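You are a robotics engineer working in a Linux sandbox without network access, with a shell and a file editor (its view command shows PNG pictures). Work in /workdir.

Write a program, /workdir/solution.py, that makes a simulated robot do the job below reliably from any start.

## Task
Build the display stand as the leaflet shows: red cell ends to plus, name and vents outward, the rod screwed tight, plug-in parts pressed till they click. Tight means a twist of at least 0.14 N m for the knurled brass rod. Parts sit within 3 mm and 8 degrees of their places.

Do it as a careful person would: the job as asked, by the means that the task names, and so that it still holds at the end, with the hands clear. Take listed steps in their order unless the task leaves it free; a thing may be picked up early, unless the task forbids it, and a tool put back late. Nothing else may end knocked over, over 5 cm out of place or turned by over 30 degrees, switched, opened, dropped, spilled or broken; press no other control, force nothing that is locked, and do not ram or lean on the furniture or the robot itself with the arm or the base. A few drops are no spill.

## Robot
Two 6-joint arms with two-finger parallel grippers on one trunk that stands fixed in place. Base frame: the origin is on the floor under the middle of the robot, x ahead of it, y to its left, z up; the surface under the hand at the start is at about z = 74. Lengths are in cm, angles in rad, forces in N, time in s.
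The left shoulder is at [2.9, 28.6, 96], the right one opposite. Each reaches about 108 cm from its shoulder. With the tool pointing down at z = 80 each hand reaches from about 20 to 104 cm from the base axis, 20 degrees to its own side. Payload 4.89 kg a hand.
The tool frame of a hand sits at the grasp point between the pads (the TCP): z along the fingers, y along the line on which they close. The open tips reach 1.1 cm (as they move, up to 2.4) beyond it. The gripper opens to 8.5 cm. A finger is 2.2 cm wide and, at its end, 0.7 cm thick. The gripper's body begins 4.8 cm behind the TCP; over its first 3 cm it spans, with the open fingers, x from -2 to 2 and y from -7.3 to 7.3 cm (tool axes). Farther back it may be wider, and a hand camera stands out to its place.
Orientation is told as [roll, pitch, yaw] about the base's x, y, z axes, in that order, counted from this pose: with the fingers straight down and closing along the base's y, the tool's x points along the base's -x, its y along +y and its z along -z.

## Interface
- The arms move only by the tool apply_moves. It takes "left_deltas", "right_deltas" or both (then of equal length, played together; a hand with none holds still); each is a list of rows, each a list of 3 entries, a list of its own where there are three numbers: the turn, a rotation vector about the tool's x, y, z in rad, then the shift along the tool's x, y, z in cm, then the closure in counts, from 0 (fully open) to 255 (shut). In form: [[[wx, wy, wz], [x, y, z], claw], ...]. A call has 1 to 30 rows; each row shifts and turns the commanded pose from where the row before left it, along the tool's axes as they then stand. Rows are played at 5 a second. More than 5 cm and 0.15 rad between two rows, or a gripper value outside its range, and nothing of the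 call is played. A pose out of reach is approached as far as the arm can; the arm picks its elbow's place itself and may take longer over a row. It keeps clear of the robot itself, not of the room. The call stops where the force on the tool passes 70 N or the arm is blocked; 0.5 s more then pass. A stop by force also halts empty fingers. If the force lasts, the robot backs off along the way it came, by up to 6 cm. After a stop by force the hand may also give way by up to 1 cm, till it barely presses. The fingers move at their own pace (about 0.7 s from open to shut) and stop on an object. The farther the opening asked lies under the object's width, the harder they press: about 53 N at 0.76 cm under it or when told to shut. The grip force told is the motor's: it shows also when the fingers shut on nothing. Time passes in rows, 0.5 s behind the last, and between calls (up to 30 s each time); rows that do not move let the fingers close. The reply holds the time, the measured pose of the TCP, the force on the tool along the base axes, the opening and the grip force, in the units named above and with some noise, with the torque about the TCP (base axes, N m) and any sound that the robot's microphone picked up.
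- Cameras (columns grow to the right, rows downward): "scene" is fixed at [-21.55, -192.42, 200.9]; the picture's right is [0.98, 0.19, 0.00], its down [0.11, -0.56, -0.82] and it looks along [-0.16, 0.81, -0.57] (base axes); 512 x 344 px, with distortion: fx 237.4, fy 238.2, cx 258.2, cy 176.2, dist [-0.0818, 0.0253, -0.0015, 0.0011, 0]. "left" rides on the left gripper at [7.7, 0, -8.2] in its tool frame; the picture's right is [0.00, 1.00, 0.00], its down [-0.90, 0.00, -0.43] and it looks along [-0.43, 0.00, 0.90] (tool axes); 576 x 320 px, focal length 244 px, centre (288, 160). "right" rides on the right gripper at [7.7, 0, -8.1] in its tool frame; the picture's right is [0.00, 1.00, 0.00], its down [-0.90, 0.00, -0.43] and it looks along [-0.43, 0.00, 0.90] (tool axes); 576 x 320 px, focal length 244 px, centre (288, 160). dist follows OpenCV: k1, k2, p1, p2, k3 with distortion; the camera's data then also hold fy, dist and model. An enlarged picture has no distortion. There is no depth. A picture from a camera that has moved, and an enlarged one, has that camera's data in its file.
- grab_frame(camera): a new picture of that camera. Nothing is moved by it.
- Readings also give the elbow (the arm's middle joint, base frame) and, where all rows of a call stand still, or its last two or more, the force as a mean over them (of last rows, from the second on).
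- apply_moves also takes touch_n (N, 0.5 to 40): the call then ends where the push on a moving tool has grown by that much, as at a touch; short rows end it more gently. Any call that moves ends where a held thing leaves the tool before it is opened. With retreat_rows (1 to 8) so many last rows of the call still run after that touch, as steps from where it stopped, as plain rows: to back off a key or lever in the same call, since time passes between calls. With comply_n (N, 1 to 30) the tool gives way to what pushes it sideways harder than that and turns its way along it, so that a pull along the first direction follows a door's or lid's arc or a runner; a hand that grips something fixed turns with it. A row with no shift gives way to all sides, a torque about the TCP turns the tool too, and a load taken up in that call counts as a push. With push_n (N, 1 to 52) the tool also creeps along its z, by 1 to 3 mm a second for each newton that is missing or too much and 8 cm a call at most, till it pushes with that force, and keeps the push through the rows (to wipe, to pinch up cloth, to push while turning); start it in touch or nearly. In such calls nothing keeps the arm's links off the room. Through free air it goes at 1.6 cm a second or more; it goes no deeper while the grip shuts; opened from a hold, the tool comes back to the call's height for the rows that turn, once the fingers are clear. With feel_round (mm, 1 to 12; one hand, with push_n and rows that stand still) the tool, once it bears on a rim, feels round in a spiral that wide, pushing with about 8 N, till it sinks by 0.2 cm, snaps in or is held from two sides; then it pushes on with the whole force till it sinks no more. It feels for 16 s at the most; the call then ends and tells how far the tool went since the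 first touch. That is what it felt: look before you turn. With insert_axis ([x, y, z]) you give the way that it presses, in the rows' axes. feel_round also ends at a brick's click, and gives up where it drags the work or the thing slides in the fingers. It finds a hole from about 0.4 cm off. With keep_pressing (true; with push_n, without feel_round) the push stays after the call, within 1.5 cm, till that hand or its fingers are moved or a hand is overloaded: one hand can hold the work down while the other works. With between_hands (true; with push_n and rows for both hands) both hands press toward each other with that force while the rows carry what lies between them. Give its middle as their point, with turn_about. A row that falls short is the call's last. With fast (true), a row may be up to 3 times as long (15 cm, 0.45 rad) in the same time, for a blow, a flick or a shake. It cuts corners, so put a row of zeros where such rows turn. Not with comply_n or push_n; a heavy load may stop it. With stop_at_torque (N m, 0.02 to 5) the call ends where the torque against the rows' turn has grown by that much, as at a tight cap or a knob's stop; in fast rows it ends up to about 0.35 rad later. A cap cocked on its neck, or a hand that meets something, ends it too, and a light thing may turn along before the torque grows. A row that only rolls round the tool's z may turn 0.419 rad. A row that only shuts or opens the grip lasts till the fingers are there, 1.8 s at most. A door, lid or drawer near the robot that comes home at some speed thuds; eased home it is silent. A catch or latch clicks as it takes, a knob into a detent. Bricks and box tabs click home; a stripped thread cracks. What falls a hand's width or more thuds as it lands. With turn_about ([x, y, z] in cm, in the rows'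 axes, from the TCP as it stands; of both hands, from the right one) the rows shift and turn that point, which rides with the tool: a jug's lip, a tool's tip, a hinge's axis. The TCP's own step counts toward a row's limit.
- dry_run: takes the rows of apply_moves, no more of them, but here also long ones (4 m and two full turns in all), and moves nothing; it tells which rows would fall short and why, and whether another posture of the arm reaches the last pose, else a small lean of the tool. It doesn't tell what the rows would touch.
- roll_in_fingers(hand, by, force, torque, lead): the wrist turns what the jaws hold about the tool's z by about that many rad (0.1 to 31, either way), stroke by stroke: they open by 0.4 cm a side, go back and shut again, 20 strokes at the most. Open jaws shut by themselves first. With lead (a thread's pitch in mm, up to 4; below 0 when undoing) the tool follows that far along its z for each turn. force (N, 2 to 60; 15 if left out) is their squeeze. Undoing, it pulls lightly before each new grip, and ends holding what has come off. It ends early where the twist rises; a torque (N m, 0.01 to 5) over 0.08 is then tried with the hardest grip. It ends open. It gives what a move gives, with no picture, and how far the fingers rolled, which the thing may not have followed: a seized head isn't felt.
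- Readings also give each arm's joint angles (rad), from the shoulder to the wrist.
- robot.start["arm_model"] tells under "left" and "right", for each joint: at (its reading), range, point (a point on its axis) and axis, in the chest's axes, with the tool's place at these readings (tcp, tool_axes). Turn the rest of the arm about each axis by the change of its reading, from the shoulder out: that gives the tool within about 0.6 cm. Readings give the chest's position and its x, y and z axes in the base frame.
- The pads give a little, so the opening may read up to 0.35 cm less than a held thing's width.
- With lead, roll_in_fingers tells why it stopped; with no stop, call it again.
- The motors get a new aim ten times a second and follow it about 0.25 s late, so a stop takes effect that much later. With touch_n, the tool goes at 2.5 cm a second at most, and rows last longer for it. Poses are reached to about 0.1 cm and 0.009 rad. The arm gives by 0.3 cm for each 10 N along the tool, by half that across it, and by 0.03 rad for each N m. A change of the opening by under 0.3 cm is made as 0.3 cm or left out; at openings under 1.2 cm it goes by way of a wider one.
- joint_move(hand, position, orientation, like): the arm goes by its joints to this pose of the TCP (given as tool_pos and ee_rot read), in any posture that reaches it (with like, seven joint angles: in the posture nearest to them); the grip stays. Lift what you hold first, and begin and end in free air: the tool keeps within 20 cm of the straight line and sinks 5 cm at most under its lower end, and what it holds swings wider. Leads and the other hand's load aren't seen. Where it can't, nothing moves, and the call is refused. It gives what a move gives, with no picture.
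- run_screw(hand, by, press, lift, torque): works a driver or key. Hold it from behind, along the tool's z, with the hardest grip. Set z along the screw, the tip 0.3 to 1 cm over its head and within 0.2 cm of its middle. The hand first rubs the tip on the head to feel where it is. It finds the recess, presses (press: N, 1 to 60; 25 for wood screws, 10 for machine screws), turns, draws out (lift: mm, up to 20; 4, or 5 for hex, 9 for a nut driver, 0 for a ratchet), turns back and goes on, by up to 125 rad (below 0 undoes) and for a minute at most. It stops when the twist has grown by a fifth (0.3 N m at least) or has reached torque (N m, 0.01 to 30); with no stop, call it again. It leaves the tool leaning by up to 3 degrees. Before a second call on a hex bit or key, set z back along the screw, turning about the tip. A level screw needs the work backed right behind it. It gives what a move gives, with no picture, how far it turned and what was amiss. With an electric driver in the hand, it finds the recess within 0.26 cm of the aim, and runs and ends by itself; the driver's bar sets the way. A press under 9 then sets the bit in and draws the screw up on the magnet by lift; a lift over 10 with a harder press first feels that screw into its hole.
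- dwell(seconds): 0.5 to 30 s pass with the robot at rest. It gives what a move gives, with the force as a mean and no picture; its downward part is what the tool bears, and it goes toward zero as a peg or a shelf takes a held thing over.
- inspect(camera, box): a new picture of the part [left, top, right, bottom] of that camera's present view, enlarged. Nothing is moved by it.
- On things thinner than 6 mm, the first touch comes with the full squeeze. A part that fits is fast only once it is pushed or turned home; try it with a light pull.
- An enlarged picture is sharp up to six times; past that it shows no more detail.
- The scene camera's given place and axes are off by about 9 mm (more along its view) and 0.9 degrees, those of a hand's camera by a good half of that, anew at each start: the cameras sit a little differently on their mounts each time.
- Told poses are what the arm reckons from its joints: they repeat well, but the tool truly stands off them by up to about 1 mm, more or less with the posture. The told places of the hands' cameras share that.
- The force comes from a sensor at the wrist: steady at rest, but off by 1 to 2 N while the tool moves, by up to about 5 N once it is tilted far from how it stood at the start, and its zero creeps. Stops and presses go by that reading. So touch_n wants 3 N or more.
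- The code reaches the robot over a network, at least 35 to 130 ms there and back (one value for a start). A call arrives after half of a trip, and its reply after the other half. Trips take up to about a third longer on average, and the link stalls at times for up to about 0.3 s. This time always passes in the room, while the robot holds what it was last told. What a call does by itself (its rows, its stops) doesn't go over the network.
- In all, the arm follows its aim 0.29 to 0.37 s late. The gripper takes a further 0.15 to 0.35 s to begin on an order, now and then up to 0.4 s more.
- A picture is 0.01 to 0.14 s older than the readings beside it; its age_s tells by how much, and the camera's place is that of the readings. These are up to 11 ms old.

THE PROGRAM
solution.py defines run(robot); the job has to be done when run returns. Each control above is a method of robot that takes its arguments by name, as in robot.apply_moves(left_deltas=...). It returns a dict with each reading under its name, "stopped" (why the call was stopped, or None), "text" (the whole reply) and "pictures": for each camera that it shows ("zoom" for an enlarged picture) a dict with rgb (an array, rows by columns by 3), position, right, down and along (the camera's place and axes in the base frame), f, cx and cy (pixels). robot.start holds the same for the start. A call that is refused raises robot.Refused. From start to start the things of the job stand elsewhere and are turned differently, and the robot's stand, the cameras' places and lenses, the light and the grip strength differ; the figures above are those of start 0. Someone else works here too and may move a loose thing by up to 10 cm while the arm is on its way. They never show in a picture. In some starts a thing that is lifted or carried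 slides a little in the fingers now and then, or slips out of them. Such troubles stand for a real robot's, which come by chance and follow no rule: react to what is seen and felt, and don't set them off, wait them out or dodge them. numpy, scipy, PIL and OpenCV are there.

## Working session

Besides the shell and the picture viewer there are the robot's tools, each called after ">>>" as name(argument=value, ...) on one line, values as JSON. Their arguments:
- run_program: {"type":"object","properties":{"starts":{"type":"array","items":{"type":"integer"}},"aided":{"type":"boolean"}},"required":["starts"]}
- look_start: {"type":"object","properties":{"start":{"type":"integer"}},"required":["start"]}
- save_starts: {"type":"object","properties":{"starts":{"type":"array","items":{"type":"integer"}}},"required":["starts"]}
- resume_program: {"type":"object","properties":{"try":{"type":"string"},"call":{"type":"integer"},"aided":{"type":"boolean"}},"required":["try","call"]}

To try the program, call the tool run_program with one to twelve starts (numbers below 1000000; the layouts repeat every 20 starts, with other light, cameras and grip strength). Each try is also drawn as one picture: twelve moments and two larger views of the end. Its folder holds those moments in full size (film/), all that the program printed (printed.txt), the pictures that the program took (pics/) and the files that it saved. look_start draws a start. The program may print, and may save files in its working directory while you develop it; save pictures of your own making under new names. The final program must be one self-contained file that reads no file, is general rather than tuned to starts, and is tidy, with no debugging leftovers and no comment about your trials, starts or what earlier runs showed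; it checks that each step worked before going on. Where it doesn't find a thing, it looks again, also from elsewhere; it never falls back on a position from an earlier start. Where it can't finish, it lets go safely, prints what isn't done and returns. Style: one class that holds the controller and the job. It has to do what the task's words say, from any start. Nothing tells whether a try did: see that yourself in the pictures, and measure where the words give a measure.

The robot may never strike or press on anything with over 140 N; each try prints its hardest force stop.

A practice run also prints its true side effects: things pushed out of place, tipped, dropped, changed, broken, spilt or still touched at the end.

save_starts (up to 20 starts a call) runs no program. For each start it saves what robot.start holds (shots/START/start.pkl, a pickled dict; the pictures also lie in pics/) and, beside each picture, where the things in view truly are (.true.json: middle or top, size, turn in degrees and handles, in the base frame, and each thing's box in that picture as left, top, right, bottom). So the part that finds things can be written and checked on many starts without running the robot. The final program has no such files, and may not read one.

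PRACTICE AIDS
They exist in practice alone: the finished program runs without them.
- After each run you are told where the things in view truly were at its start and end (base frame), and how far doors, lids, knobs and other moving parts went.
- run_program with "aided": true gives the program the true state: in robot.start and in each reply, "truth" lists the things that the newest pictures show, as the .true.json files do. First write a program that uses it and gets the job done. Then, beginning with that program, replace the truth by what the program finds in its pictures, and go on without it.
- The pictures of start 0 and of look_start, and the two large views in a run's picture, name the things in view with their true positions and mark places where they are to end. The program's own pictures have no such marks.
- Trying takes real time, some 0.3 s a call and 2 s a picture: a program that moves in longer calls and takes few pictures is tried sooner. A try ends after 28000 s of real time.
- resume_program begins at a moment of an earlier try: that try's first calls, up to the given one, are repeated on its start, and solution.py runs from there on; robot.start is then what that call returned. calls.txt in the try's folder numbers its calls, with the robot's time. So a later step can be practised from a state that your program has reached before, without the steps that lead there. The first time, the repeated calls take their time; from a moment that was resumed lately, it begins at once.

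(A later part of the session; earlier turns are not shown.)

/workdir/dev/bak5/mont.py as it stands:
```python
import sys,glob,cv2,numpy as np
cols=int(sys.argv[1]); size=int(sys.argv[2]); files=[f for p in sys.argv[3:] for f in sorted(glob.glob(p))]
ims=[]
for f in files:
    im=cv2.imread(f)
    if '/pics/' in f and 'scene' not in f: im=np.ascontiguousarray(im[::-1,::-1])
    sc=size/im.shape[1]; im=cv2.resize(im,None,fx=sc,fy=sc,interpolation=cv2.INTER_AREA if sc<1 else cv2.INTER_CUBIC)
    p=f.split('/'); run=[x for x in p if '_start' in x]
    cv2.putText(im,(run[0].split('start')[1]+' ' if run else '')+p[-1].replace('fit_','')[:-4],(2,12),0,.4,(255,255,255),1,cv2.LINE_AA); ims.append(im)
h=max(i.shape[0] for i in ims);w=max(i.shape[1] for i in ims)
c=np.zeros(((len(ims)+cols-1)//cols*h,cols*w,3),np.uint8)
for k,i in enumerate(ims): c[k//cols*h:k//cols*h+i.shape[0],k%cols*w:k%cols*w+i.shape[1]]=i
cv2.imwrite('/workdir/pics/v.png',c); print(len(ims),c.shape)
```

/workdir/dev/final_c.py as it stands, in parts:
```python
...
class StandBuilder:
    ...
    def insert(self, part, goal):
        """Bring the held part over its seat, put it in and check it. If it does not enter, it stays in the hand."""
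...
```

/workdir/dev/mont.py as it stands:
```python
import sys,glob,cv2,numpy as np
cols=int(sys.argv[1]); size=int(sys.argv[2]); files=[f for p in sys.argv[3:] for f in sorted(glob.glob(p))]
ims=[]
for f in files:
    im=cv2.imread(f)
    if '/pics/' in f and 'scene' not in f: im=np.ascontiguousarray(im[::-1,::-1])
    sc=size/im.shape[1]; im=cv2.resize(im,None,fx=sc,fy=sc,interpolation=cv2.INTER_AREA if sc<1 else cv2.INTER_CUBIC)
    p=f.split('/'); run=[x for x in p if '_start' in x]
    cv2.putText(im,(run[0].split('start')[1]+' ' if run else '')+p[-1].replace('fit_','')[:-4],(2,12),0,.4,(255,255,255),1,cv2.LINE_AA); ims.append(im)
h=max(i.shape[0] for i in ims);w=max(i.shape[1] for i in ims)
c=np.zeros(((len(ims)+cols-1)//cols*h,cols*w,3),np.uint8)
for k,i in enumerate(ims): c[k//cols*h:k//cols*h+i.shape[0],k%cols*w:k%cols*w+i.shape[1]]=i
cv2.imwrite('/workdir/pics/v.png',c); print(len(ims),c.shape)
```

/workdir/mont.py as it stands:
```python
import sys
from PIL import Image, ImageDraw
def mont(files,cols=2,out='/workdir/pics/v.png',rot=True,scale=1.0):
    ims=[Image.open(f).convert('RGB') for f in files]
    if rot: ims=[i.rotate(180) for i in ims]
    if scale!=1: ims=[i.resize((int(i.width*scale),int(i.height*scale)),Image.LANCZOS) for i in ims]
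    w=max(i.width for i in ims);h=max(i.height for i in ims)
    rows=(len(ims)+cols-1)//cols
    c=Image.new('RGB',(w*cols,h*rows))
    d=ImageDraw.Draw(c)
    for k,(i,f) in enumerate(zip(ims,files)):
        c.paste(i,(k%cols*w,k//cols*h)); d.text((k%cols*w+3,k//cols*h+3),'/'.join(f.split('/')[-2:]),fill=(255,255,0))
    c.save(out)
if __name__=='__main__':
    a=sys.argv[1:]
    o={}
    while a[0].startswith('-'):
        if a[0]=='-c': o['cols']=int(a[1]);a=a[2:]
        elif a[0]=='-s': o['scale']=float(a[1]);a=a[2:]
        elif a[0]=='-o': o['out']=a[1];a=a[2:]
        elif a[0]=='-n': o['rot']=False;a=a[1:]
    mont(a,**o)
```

>>> run_program(starts=[134,135,136,137,138,139,140,141,142,143,144,147])

```text
start 134: the program ran to its end; ended at 1098 s after 543 calls; force stops 0; side effects: none; picture: runs/032_start134/film.png
truly, at the start (base frame, cm): ballast weight middle [60.0, 13.3, 75.7], turned -66.0 degrees; name panel middle [72.0, 22.5, 77.1], turned -90.0 degrees; vent panel middle [77.0, 22.5, 77.1], turned -90.0 degrees; end panel middle [82.0, 28.0, 77.1], turned -90.0 degrees; end panel middle [82.0, 16.5, 77.1], turned -90.0 degrees; stand lid middle [77.4, -34.5, 75.8], turned -85.0 degrees; brass flange middle [65.0, -20.0, 75.4], turned -90.0 degrees; green cell middle [54.0, 21.2, 75.6], turned 26.0 degrees; dimmer board middle [53.9, 31.0, 75.9], turned 105.0 degrees; orange relay middle [72.6, 35.2, 75.7], turned -133.0 degrees; knurled brass rod middle [67.3, -43.0, 75.4], turned -104.0 degrees; padded rod head middle [65.9, -25.6, 75.8], turned 97.0 degrees; stand floor middle [67.0, -3.0, 79.4], turned -90.0 degrees; blue project board middle [69.5, -3.0, 74.9], turned -90.0 degrees
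truly, at the end (base frame, cm): ballast weight middle [67.0, -3.0, 76.7], turned -4.0 degrees; name panel middle [62.2, -3.0, 78.1], turned -90.0 degrees; vent panel middle [71.8, -3.1, 78.1], turned -90.0 degrees; end panel middle [67.0, 6.6, 78.1], turned -180.0 degrees; end panel middle [67.0, -12.6, 78.1], turned 0.0 degrees; stand lid middle [67.1, -3.1, 81.2], turned -90.0 degrees; brass flange middle [67.0, -3.1, 82.6], turned -88.0 degrees; green cell middle [65.2, 2.4, 77.0], turned -90.0 degrees; dimmer board middle [67.1, -9.1, 79.0], turned -90.0 degrees; orange relay middle [67.1, -10.6, 77.5], turned -90.0 degrees; knurled brass rod middle [67.1, -3.1, 88.1], turned 28.0 degrees; padded rod head middle [67.1, -3.1, 93.1], turned 109.0 degrees; dimmer knob middle [67.1, -7.8, 81.8], turned -82.0 degrees
Trouble: the lid slipped out of the fingers.
The stand is built.

start 135: the program ran to its end; ended at 1030 s after 500 calls; force stops 0; side effects: none; picture: runs/032_start135/film.png
truly, at the start (base frame, cm): ballast weight middle [58.9, 8.5, 75.7], turned -44.0 degrees; name panel middle [67.0, 17.5, 77.1], turned -90.0 degrees; vent panel middle [72.0, 17.5, 77.1], turned -90.0 degrees; end panel middle [77.0, 23.0, 77.1], turned -90.0 degrees; end panel middle [77.0, 11.5, 77.1], turned -90.0 degrees; stand lid middle [71.5, -34.5, 75.8], turned -90.0 degrees; brass flange middle [60.0, -25.0, 75.4], turned -90.0 degrees; green cell middle [44.3, 16.4, 74.7], turned -106.0 degrees; green cell middle [51.0, 8.5, 75.6], turned 15.0 degrees; dimmer board middle [52.9, 20.7, 76.0], turned -19.0 degrees; orange relay middle [63.9, 27.8, 75.7], turned -178.0 degrees; knurled brass rod middle [61.9, -38.7, 75.8], turned -114.0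 degrees; padded rod head middle [62.1, -43.1, 75.8], turned -169.0 degrees; dimmer knob middle [47.6, -39.8, 75.3], turned -90.0 degrees; stand floor middle [62.0, -8.0, 79.4], turned -90.0 degrees; blue project board middle [64.5, -8.0, 74.9], turned -90.0 degrees
truly, at the end (base frame, cm): ballast weight middle [62.0, -8.0, 76.7], turned -101.0 degrees; name panel middle [57.2, -8.1, 78.1], turned -90.0 degrees; vent panel middle [66.9, -8.0, 78.1], turned -90.0 degrees; end panel middle [62.0, 1.6, 78.1], turned 0.0 degrees; end panel middle [62.1, -17.6, 78.1], turned 0.0 degrees; stand lid middle [62.1, -8.1, 81.2], turned -90.0 degrees; brass flange middle [62.1, -8.1, 82.6], turned -41.0 degrees; green cell middle [60.2, -2.6, 77.0], turned -90.0 degrees; green cell middle [64.0, -2.6, 77.0], turned -90.0 degrees; dimmer board middle [62.1, -14.1, 79.0], turned -90.0 degrees; orange relay middle [62.1, -15.6, 77.5], turned -89.0 degrees; knurled brass rod middle [62.1, -8.1, 88.1], turned -152.0 degrees; padded rod head middle [62.1, -8.1, 93.1], turned -157.0 degrees; dimmer knob middle [62.1, -12.8, 81.8], turned -176.0 degrees
The stand is built.

start 136: the program ran to its end; ended at 1382 s after 634 calls; force stops 0; side effects: none; picture: runs/032_start136/film.png
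truly, at the start (base frame, cm): ballast weight middle [65.2, 15.7, 75.7], turned 35.0 degrees; name panel middle [82.0, 22.5, 77.1], turned -90.0 degrees; vent panel middle [87.0, 22.5, 77.1], turned -90.0 degrees; end panel middle [92.0, 28.0, 77.1], turned -90.0 degrees; end panel middle [92.0, 16.5, 77.1], turned -90.0 degrees; stand lid middle [84.6, -41.1, 75.8], turned 158.0 degrees; brass flange middle [75.0, -20.0, 75.4], turned -90.0 degrees; green cell middle [67.2, 3.6, 75.6], turned 125.0 degrees; green cell middle [68.1, 10.5, 75.6], turned -168.0 degrees; dimmer board middle [50.2, 12.1, 75.1], turned 112.0 degrees; orange relay middle [79.2, 27.4, 75.7], turned 89.0 degrees; knurled brass rod middle [84.3, -21.2, 75.8], turned -140.0 degrees; padded rod head middle [95.1, -25.6, 75.8], turned 20.0 degrees; dimmer knob middle [65.8, -31.2, 75.7], turned 114.0 degrees; stand floor middle [77.0, -3.0, 79.4], turned -90.0 degrees; blue project board middle [79.5, -3.0, 74.9], turned -90.0 degrees
truly, at the end (base frame, cm): ballast weight middle [77.0, -3.0, 76.7], turned 97.0 degrees; name panel middle [72.3, -3.0, 78.1], turned -90.0 degrees; vent panel middle [81.9, -3.0, 78.1], turned -90.0 degrees; end panel middle [77.0, 6.5, 78.1], turned 0.0 degrees; end panel middle [77.1, -12.6, 78.1], turned 0.0 degrees; stand lid middle [77.2, -3.0, 81.2], turned -90.0 degrees; brass flange middle [77.1, -3.1, 82.6], turned -86.0 degrees; green cell middle [75.2, 2.5, 77.0], turned -90.0 degrees; green cell middle [79.0, 2.5, 77.0], turned -90.0 degrees; orange relay middle [77.1, -10.5, 77.6], turned -90.0 degrees; knurled brass rod middle [77.1, -3.0, 88.1], turned -153.0 degrees; padded rod head middle [77.1, -3.0, 93.1], turned 41.0 degrees; dimmer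 knob middle [77.1, -7.7, 81.8], turned 33.0 degrees
Trouble: the left panel slipped out of the fingers.
The stand is built.

start 137: the program ran to its end; ended at 1087 s after 508 calls; force stops 0; side effects: none; picture: runs/032_start137/film.png
truly, at the start (base frame, cm): ballast weight middle [50.9, 1.5, 75.7], turned -123.0 degrees; name panel middle [67.0, 17.5, 77.1], turned -90.0 degrees; vent panel middle [72.0, 17.5, 77.1], turned -90.0 degrees; end panel middle [77.0, 23.0, 77.1], turned -90.0 degrees; end panel middle [77.0, 11.5, 77.1], turned -90.0 degrees; stand lid middle [71.5, -34.5, 75.8], turned -90.0 degrees; brass flange middle [60.0, -25.0, 75.4], turned -90.0 degrees; green cell middle [53.6, 9.8, 75.6], turned -179.0 degrees; green cell middle [52.5, -8.1, 75.6], turned -120.0 degrees; dimmer board middle [42.8, 23.1, 75.1], turned -19.0 degrees; orange relay middle [64.5, 37.4, 74.8], turned 165.0 degrees; knurled brass rod middle [80.3, -36.4, 75.4], turned -28.0 degrees; padded rod head middle [57.3, -45.2, 75.8], turned 78.0 degrees; dimmer knob middle [52.7, -27.9, 75.7], turned -27.0 degrees; stand floor middle [62.0, -8.0, 79.4], turned -90.0 degrees; blue project board middle [64.5, -8.0, 74.9], turned -90.0 degrees
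truly, at the end (base frame, cm): ballast weight middle [62.1, -8.1, 76.7], turned -64.0 degrees; name panel middle [57.3, -7.9, 78.1], turned -90.0 degrees; vent panel middle [66.8, -8.0, 78.1], turned -90.0 degrees; end panel middle [62.1, 1.6, 78.1], turned 180.0 degrees; end panel middle [62.1, -17.6, 78.1], turned 180.0 degrees; stand lid middle [62.0, -8.0, 81.2], turned -90.0 degrees; brass flange middle [62.1, -8.0, 82.6], turned -142.0 degrees; green cell middle [60.2, -2.5, 77.0], turned -91.0 degrees; green cell middle [64.0, -2.5, 77.0], turned -91.0 degrees; dimmer board middle [62.1, -14.0, 79.0], turned -90.0 degrees; orange relay middle [62.1, -15.5, 77.6], turned -90.0 degrees; knurled brass rod middle [62.1, -8.0, 88.1], turned 179.0 degrees; padded rod head middle [62.1, -8.0, 93.1], turned 76.0 degrees; dimmer knob middle [62.1, -12.7, 81.8], turned -102.0 degrees
Trouble: the rod slipped out of the fingers.
The stand is built.

start 138: the program ran to its end; ended at 1130 s after 527 calls; force stops 0; side effects: none; picture: runs/032_start138/film.png
truly, at the start (base frame, cm): ballast weight middle [48.7, 17.5, 75.7], turned -102.0 degrees; name panel middle [62.0, 27.5, 77.1], turned -90.0 degrees; vent panel middle [67.0, 27.5, 77.1], turned -90.0 degrees; end panel middle [72.0, 33.0, 77.1], turned -90.0 degrees; end panel middle [72.0, 21.5, 77.1], turned -90.0 degrees; stand lid middle [65.8, -26.5, 75.8], turned 93.0 degrees; brass flange middle [55.0, -15.0, 75.4], turned -90.0 degrees; green cell middle [39.2, 17.4, 74.7], turned 149.0 degrees; green cell middle [34.0, -0.9, 74.7], turned 56.0 degrees; dimmer board middle [39.8, 32.6, 75.4], turned -27.0 degrees; orange relay middle [63.5, 40.4, 75.7], turned -72.0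 degrees; knurled brass rod middle [56.0, -37.1, 75.6], turned -162.0 degrees; padded rod head middle [51.9, -35.9, 75.8], turned 51.0 degrees; dimmer knob middle [44.1, -23.7, 75.7], turned 17.0 degrees; stand floor middle [57.0, 2.0, 79.4], turned -90.0 degrees; blue project board middle [59.5, 2.0, 74.9], turned -90.0 degrees
truly, at the end (base frame, cm): ballast weight middle [57.0, 2.0, 76.7], turned -38.0 degrees; name panel middle [52.3, 2.0, 78.1], turned -90.0 degrees; vent panel middle [61.8, 1.9, 78.1], turned -90.0 degrees; end panel middle [57.0, 11.6, 78.1], turned 180.0 degrees; end panel middle [57.1, -7.7, 78.1], turned -180.0 degrees; stand lid middle [57.0, 2.0, 81.2], turned -90.0 degrees; brass flange middle [57.0, 1.9, 82.6], turned -86.0 degrees; orange relay middle [57.1, -5.5, 77.5], turned 90.0 degrees; knurled brass rod middle [57.1, 2.0, 88.1], turned 59.0 degrees; padded rod head middle [57.1, 2.0, 93.1], turned 51.0 degrees; dimmer knob middle [57.1, -2.7, 81.8], turned -60.0 degrees; blue t-shirt middle [74.8, 57.3, 78.4], its own corners (two of the hem, then the upper outer ends) [[74.0, 66.7, 74.3], [76.6, 56.3, 74.2], [61.9, 65.4, 75.2], [80.7, 64.2, 74.1]], the middle of its top edge [71.6, 46.3, 74.5], 12% lying open
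The stand is built.

start 139: the program ran to its end; ended at 1139 s after 537 calls; force stops 0; side effects: none; picture: runs/032_start139/film.png
truly, at the start (base frame, cm): ballast weight middle [66.7, -1.0, 75.7], turned -45.0 degrees; name panel middle [82.0, 12.5, 77.1], turned -90.0 degrees; vent panel middle [87.0, 12.5, 77.1], turned -90.0 degrees; end panel middle [92.0, 18.0, 77.1], turned -90.0 degrees; end panel middle [92.0, 6.5, 77.1], turned -90.0 degrees; stand lid middle [87.8, -45.8, 75.8], turned 5.0 degrees; brass flange middle [75.0, -30.0, 75.4], turned -90.0 degrees; green cell middle [63.5, 8.5, 75.6], turned -177.0 degrees; green cell middle [71.9, 11.0, 75.6], turned -90.0 degrees; dimmer board middle [46.4, 10.3, 75.1], turned -46.0 degrees; orange relay middle [94.0, 26.9, 75.7], turned -31.0 degrees; knurled brass rod middle [73.1, -53.6, 75.4], turned -146.0 degrees; padded rod head middle [74.3, -40.0, 75.8], turned 84.0 degrees; dimmer knob middle [66.2, -42.9, 75.7], turned 96.0 degrees; stand floor middle [77.0, -13.0, 79.4], turned -90.0 degrees; blue project board middle [79.5, -13.0, 74.9], turned -90.0 degrees
truly, at the end (base frame, cm): ballast weight middle [77.1, -13.1, 76.7], turned 18.0 degrees; name panel middle [72.2, -12.9, 78.1], turned -90.0 degrees; vent panel middle [81.9, -13.0, 78.1], turned -90.0 degrees; end panel middle [77.0, -3.4, 78.1], turned 180.0 degrees; end panel middle [77.1, -22.6, 78.1], turned 0.0 degrees; stand lid middle [77.1, -13.0, 81.2], turned -90.0 degrees; brass flange middle [77.1, -13.0, 82.6], turned -91.0 degrees; green cell middle [79.0, -7.5, 77.0], turned -90.0 degrees; green cell middle [75.2, -7.5, 77.0], turned -90.0 degrees; dimmer board middle [77.1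, -19.0, 79.0], turned -90.0 degrees; orange relay middle [77.1, -20.5, 77.5], turned 90.0 degrees; knurled brass rod middle [77.1, -13.0, 88.1], turned 53.0 degrees; padded rod head middle [77.1, -13.0, 93.1], turned 73.0 degrees; dimmer knob middle [77.1, -17.7, 81.8], turned 26.0 degrees
The stand is built.

start 140: the program ran to its end; ended at 1037 s after 484 calls; force stops 0; side effects: none; picture: runs/032_start140/film.png
truly, at the start (base frame, cm): ballast weight middle [60.6, -4.8, 75.7], turned -97.0 degrees; name panel middle [77.0, 22.5, 77.1], turned -90.0 degrees; vent panel middle [82.0, 22.5, 77.1], turned -90.0 degrees; end panel middle [87.0, 28.0, 77.1], turned -90.0 degrees; end panel middle [87.0, 16.5, 77.1], turned -90.0 degrees; stand lid middle [83.1, -34.2, 75.8], turned -110.0 degrees; brass flange middle [70.0, -20.0, 75.4], turned -90.0 degrees; green cell middle [62.2, 11.8, 75.6], turned 53.0 degrees; green cell middle [66.9, 21.0, 75.6], turned -90.0 degrees; dimmer board middle [56.2, 22.3, 75.5], turned -68.0 degrees; orange relay middle [89.9, 34.7, 75.7], turned -15.0 degrees; knurled brass rod middle [68.8, -38.8, 75.8], turned 4.0 degrees; padded rod head middle [71.2, -31.8, 75.8], turned -154.0 degrees; dimmer knob middle [63.1, -23.5, 75.7], turned 113.0 degrees; stand floor middle [72.0, -3.0, 79.4], turned -90.0 degrees; blue project board middle [74.5, -3.0, 74.9], turned -90.0 degrees
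truly, at the end (base frame, cm): ballast weight middle [72.1, -3.0, 76.7], turned -157.0 degrees; name panel middle [67.3, -3.0, 78.1], turned -90.0 degrees; vent panel middle [76.9, -3.1, 78.1], turned -90.0 degrees; end panel middle [72.1, 6.5, 78.1], turned 0.0 degrees; end panel middle [72.1, -12.7, 78.1], turned 0.0 degrees; stand lid middle [72.1, -3.1, 81.2], turned -90.0 degrees; brass flange middle [72.1, -3.0, 82.6], turned -93.0 degrees; green cell middle [74.0, 2.4, 77.0], turned -89.0 degrees; green cell middle [70.2, 2.4, 77.0], turned -90.0 degrees; dimmer board middle [72.1, -9.1, 79.0], turned -90.0 degrees; orange relay middle [72.1, -10.6, 77.5], turned -90.0 degrees; knurled brass rod middle [72.1, -3.1, 88.1], turned 110.0 degrees; padded rod head middle [72.1, -3.1, 93.1], turned -172.0 degrees; dimmer knob middle [72.1, -7.8, 81.8], turned 34.0 degrees
The stand is built.

start 141: the program ran to its end; ended at 1194 s after 581 calls; force stops 0; side effects: none; picture: runs/032_start141/film.png
truly, at the start (base frame, cm): ballast weight middle [52.1, -8.2, 75.3], turned 123.0 degrees; name panel middle [72.0, 27.5, 77.1], turned -90.0 degrees; vent panel middle [77.0, 27.5, 77.1], turned -90.0 degrees; end panel middle [82.0, 33.0, 77.1], turned -90.0 degrees; end panel middle [82.0, 21.5, 77.1], turned -90.0 degrees; stand lid middle [76.5, -24.5, 75.8], turned -90.0 degrees; brass flange middle [65.0, -15.0, 75.4], turned -90.0 degrees; green cell middle [54.2, -0.4, 75.6], turned 133.0 degrees; green cell middle [49.8, 27.9, 74.7], turned 171.0 degrees; dimmer board middle [63.0, 33.9, 76.0], turned 175.0 degrees; orange relay middle [69.2, 41.4, 75.7], turned 62.0 degrees; knurled brass rod middle [65.3, -26.5, 75.8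], turned 8.0 degrees; padded rod head middle [65.3, -33.8, 75.8], turned 105.0 degrees; dimmer knob middle [55.6, -19.9, 75.7], turned 89.0 degrees; stand floor middle [67.0, 2.0, 79.4], turned -90.0 degrees; blue project board middle [69.5, 2.0, 74.9], turned -90.0 degrees
truly, at the end (base frame, cm): ballast weight middle [67.1, 2.0, 76.7], turned 63.0 degrees; name panel middle [62.2, 2.1, 78.1], turned -90.0 degrees; vent panel middle [71.9, 1.9, 78.1], turned -90.0 degrees; end panel middle [67.0, 11.6, 78.1], turned 0.0 degrees; end panel middle [67.1, -7.6, 78.1], turned 0.0 degrees; stand lid middle [67.1, 2.0, 81.2], turned -90.0 degrees; brass flange middle [67.0, 1.9, 82.6], turned -87.0 degrees; green cell middle [65.1, 7.5, 77.0], turned -90.0 degrees; green cell middle [68.9, 7.5, 77.0], turned -90.0 degrees; dimmer board middle [67.0, -4.0, 79.0], turned -90.0 degrees; orange relay middle [67.0, -5.5, 77.5], turned 90.0 degrees; knurled brass rod middle [67.0, 2.0, 88.1], turned 106.0 degrees; padded rod head middle [67.0, 2.0, 93.1], turned 87.0 degrees; dimmer knob middle [67.0, -2.7, 81.8], turned 21.0 degrees
Trouble: the left panel slipped out of the fingers.
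The stand is built.

start 142: the program ran to its end; ended at 964 s after 465 calls; force stops 0; side effects: none; picture: runs/032_start142/film.png
truly, at the start (base frame, cm): ballast weight middle [45.6, -5.3, 74.8], turned 47.0 degrees; name panel middle [72.0, 22.5, 77.1], turned -90.0 degrees; vent panel middle [77.0, 22.5, 77.1], turned -90.0 degrees; end panel middle [82.0, 28.0, 77.1], turned -90.0 degrees; end panel middle [82.0, 16.5, 77.1], turned -90.0 degrees; stand lid middle [76.5, -29.5, 75.8], turned -90.0 degrees; brass flange middle [65.0, -20.0, 75.4], turned -90.0 degrees; green cell middle [63.6, 15.5, 75.6], turned 43.0 degrees; green cell middle [47.0, 20.5, 74.7], turned -26.0 degrees; dimmer board middle [63.8, 28.5, 76.0], turned 38.0 degrees; orange relay middle [75.3, 34.3, 75.7], turned -129.0 degrees; knurled brass rod middle [65.0, -27.0, 79.8], turned -90.0 degrees; padded rod head middle [66.7, -38.8, 75.8], turned -113.0 degrees; dimmer knob middle [45.5, -19.3, 74.8], turned 123.0 degrees; stand floor middle [67.0, -3.0, 79.4], turned -90.0 degrees; blue project board middle [69.5, -3.0, 74.9], turned -90.0 degrees
truly, at the end (base frame, cm): ballast weight middle [67.0, -3.1, 76.7], turned -7.0 degrees; name panel middle [62.2, -3.0, 78.1], turned -90.0 degrees; vent panel middle [71.8, -3.1, 78.1], turned -90.0 degrees; end panel middle [67.0, 6.5, 78.1], turned 0.0 degrees; end panel middle [67.0, -12.7, 78.1], turned 0.0 degrees; stand lid middle [67.0, -3.1, 81.2], turned -90.0 degrees; brass flange middle [67.0, -3.1, 82.6], turned -143.0 degrees; green cell middle [65.2, 2.5, 77.0], turned -90.0 degrees; green cell middle [69.0, 2.5, 77.0], turned -90.0 degrees; dimmer board middle [67.1, -9.0, 79.0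], turned -90.0 degrees; orange relay middle [67.1, -10.5, 77.5], turned 90.0 degrees; knurled brass rod middle [67.1, -3.0, 88.1], turned -152.0 degrees; padded rod head middle [67.1, -3.0, 93.1], turned -120.0 degrees; dimmer knob middle [67.1, -7.7, 81.8], turned 50.0 degrees
The stand is built.

start 143: the program ran to its end; ended at 995 s after 505 calls; force stops 0; side effects: none; picture: runs/032_start143/film.png
truly, at the start (base frame, cm): ballast weight middle [48.6, -6.2, 75.7], turned 73.0 degrees; name panel middle [67.0, 22.5, 77.1], turned -90.0 degrees; vent panel middle [72.0, 22.5, 77.1], turned -90.0 degrees; end panel middle [77.0, 28.0, 77.1], turned -90.0 degrees; end panel middle [77.0, 16.5, 77.1], turned -90.0 degrees; stand lid middle [71.5, -29.5, 75.8], turned -90.0 degrees; brass flange middle [60.0, -20.0, 75.4], turned -90.0 degrees; green cell middle [41.9, 20.5, 74.7], turned -170.0 degrees; green cell middle [57.5, 15.3, 75.6], turned -132.0 degrees; dimmer board middle [44.8, 32.5, 75.1], turned -81.0 degrees; orange relay middle [65.5, 39.3, 74.7], turned -7.0 degrees; knurled brass rod middle [60.0, -27.0, 79.8], turned -90.0 degrees; padded rod head middle [62.9, -35.8, 75.8], turned 101.0 degrees; stand floor middle [62.0, -3.0, 79.4], turned -90.0 degrees; blue project board middle [64.5, -3.0, 74.9], turned -90.0 degrees
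truly, at the end (base frame, cm): ballast weight middle [62.0, -3.0, 76.7], turned 132.0 degrees; name panel middle [57.2, -2.9, 78.1], turned -90.0 degrees; vent panel middle [66.8, -3.0, 78.1], turned -90.0 degrees; end panel middle [62.0, 6.6, 78.1], turned 0.0 degrees; end panel middle [62.1, -12.6, 78.1], turned 0.0 degrees; stand lid middle [62.0, -3.1, 81.2], turned -90.0 degrees; brass flange middle [62.1, -2.9, 82.6], turned -40.0 degrees; green cell middle [60.2, 2.5, 77.0], turned -90.0 degrees; green cell middle [64.0, 2.5, 77.0], turned -90.0 degrees; dimmer board middle [62.1, -9.0, 79.0], turned -90.0 degrees; orange relay middle [62.1, -10.5, 77.5], turned 89.0 degrees; knurled brass rod middle [62.1, -3.0, 88.1], turned -154.0 degrees; padded rod head middle [62.1, -3.0, 93.1], turned 106.0 degrees; dimmer knob middle [62.1, -7.7, 81.8], turned -29.0 degrees
The stand is built.

start 144: the program ran to its end; ended at 1124 s after 537 calls; force stops 0; side effects: none; picture: runs/032_start144/film.png
truly, at the start (base frame, cm): ballast weight middle [52.3, -1.7, 75.7], turned 105.0 degrees; name panel middle [67.0, 17.5, 77.1], turned -90.0 degrees; vent panel middle [72.0, 17.5, 77.1], turned -90.0 degrees; end panel middle [77.0, 23.0, 77.1], turned -90.0 degrees; end panel middle [77.0, 11.5, 77.1], turned -90.0 degrees; stand lid middle [76.6, -42.1, 75.8], turned 156.0 degrees; brass flange middle [60.0, -25.0, 75.4], turned -90.0 degrees; green cell middle [45.0, 16.7, 74.7], turned -130.0 degrees; green cell middle [51.3, -10.7, 75.6], turned -81.0 degrees; dimmer board middle [50.4, 27.9, 75.9], turned 82.0 degrees; orange relay middle [61.0, 25.5, 75.7], turned -90.0 degrees; knurled brass rod middle [55.6, -47.2,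 75.5], turned -85.0 degrees; padded rod head middle [65.0, -22.2, 75.8], turned 93.0 degrees; dimmer knob middle [47.8, -28.3, 75.4], turned -15.0 degrees; stand floor middle [62.0, -8.0, 79.4], turned -90.0 degrees; blue project board middle [64.5, -8.0, 74.9], turned -90.0 degrees
truly, at the end (base frame, cm): ballast weight middle [62.1, -8.0, 76.7], turned 163.0 degrees; name panel middle [57.3, -8.0, 78.1], turned -90.0 degrees; vent panel middle [66.9, -8.0, 78.1], turned -90.0 degrees; end panel middle [62.0, 1.6, 78.1], turned -180.0 degrees; end panel middle [62.1, -17.6, 78.1], turned 0.0 degrees; stand lid middle [62.1, -8.0, 81.2], turned -90.0 degrees; brass flange middle [62.0, -8.0, 82.6], turned -87.0 degrees; green cell middle [64.0, -2.5, 77.0], turned -90.0 degrees; green cell middle [60.2, -2.5, 77.0], turned -90.0 degrees; dimmer board middle [62.1, -14.0, 79.0], turned -90.0 degrees; orange relay middle [62.1, -15.5, 77.5], turned -90.0 degrees; knurled brass rod middle [62.1, -8.0, 88.1], turned -132.0 degrees; padded rod head middle [62.1, -8.0, 93.1], turned 170.0 degrees; dimmer knob middle [62.1, -12.7, 81.8], turned -75.0 degrees
The stand is built.

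start 147: the program ran to its end; ended at 1069 s after 520 calls; force stops 0; side effects: none; picture: runs/032_start147/film.png
truly, at the start (base frame, cm): name panel middle [62.0, 32.5, 77.1], turned -90.0 degrees; vent panel middle [67.0, 32.5, 77.1], turned -90.0 degrees; end panel middle [72.0, 38.0, 77.1], turned -90.0 degrees; end panel middle [72.0, 26.5, 77.1], turned -90.0 degrees; stand lid middle [66.5, -19.5, 75.8], turned -90.0 degrees; brass flange middle [55.0, -10.0, 75.4], turned -90.0 degrees; green cell middle [46.2, 10.9, 75.6], turned -147.0 degrees; green cell middle [51.9, 31.0, 75.6], turned -90.0 degrees; orange relay middle [63.0, 49.0, 74.7], turned -174.0 degrees; knurled brass rod middle [56.9, -16.0, 75.8], turned 12.0 degrees; padded rod head middle [55.6, -27.3, 75.8], turned 171.0 degrees; dimmer knob middle [46.3, -6.9, 75.7], turned 107.0 degrees; stand floor middle [57.0, 7.0, 79.4], turned -90.0 degrees; blue project board middle [59.5, 7.0, 74.9], turned -90.0 degrees; blue t-shirt middle [74.7, 62.4, 78.4], its own corners (two of the hem, then the upper outer ends) [[73.9, 71.7, 74.3], [76.5, 61.3, 74.2], [61.9, 70.4, 75.2], [80.7, 69.2, 74.1]], the middle of its top edge [71.5, 51.3, 74.5], 12% lying open; stand leaflet middle [88.0, 7.0, 87.3], turned -90.0 degrees
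truly, at the end (base frame, cm): name panel middle [52.3, 7.0, 78.1], turned -90.0 degrees; vent panel middle [61.8, 6.9, 78.1], turned -90.0 degrees; end panel middle [57.1, 16.6, 78.1], turned 0.0 degrees; end panel middle [57.1, -2.7, 78.1], turned 0.0 degrees; stand lid middle [57.1, 6.9, 81.2], turned -90.0 degrees; brass flange middle [57.0, 6.9, 82.6], turned -146.0 degrees; green cell middle [55.2, 12.5, 77.0], turned -90.0 degrees; green cell middle [59.0, 12.5, 77.0], turned -90.0 degrees; orange relay middle [57.1, -0.5, 77.6], turned -90.0 degrees; knurled brass rod middle [57.1, 7.0, 88.1], turned 154.0 degrees; padded rod head middle [57.1, 7.0, 93.1], turned 171.0 degrees; dimmer knob middle [57.1, 2.3, 81.8], turned 35.0 degrees; blue t-shirt middle [74.7, 62.4, 78.4], its own corners (two of the hem, then the upper outer ends) [[73.9, 71.7, 74.3], [76.5, 61.3, 74.2], [61.9, 70.4, 75.2], [80.7, 69.2, 74.1]], the middle of its top edge [71.5, 51.3, 74.5], 12% lying open
The stand is built.
```

```bash
cd /workdir; cat > /tmp/pick.py <<'EOF'
import glob,numpy as np,sys
from PIL import Image
sys.path.insert(0,'/workdir')
from mont import mont
out=[]
for s in (134,136,138,147):
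    c=[]
    for f in sorted(glob.glob(f'runs/032_start{s}/pics/*_zoom.png')):
        a=np.asarray(Image.open(f).convert('RGB')).astype(float)+1; r,g,b=a[...,0],a[...,1],a[...,2]
        green=((g>1.5*r)&(g>1.2*b)&(g>40)).mean(); red=((r>3*g)&(r>100)).mean(); orange=((r>1.7*g)&(r<2.4*g)&(g>1.8*b)&(r>180)).mean()
        if green>.006 and red>.0015 and orange>.0003: c.append(f)
    out+=[c[-1],c[-3]]
mont(out,2)
EOF
python3 /tmp/pick.py; diff solution.py dev/final_c.py && echo same; grep -n "#" solution.py | cut -c1-150
```

```text
same
15:# How the materials look in a picture that is balanced on the board: some typical RGB values of each.
299:# The kit, in cm. The stand's frame lies under the middle of its floor, with the front at -x and the cells at +y.
300:# A part's frame lies under its middle as it stands when seated; a cell's lies in its middle, red end to -y.
301:# A long panel bears its name or its vents on the face at -x.
317:# Headings and pitches of a hand from which to take pictures, the plainest first.
320:# Calibration views: the hand's heading and pitch, and the camera's bearing and slant from the stand.
323:# The bearings and slants from which a loose part is looked at.
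328:# A parked hand turns its camera on the other hand's work.
342:# The colours by which each kind is spotted, with the size of such a patch; the least mistakable kinds come first.
346:# The directions that may point up when a part lies loose.
357:# Ways to hold a part: the line on which the fingers close, the width there, a point between the pads, how far the
358:# tips may reach past it (the best first), and the most that the hand may lean if it is to seat the part so.
381:# Where each part belongs: what carries it, its pose there, and how far above that it first meets something.
576:    # ---- Arms
684:    # ---- Pictures
754:    # ---- Seeing
1067:    # ---- Planning
1297:    # ---- Going about
1360:    # ---- Looking about
1556:    # ---- Handling
1810:    # ---- The job
1829:            # Once in the hand, the lid hides the stand from the camera.
```

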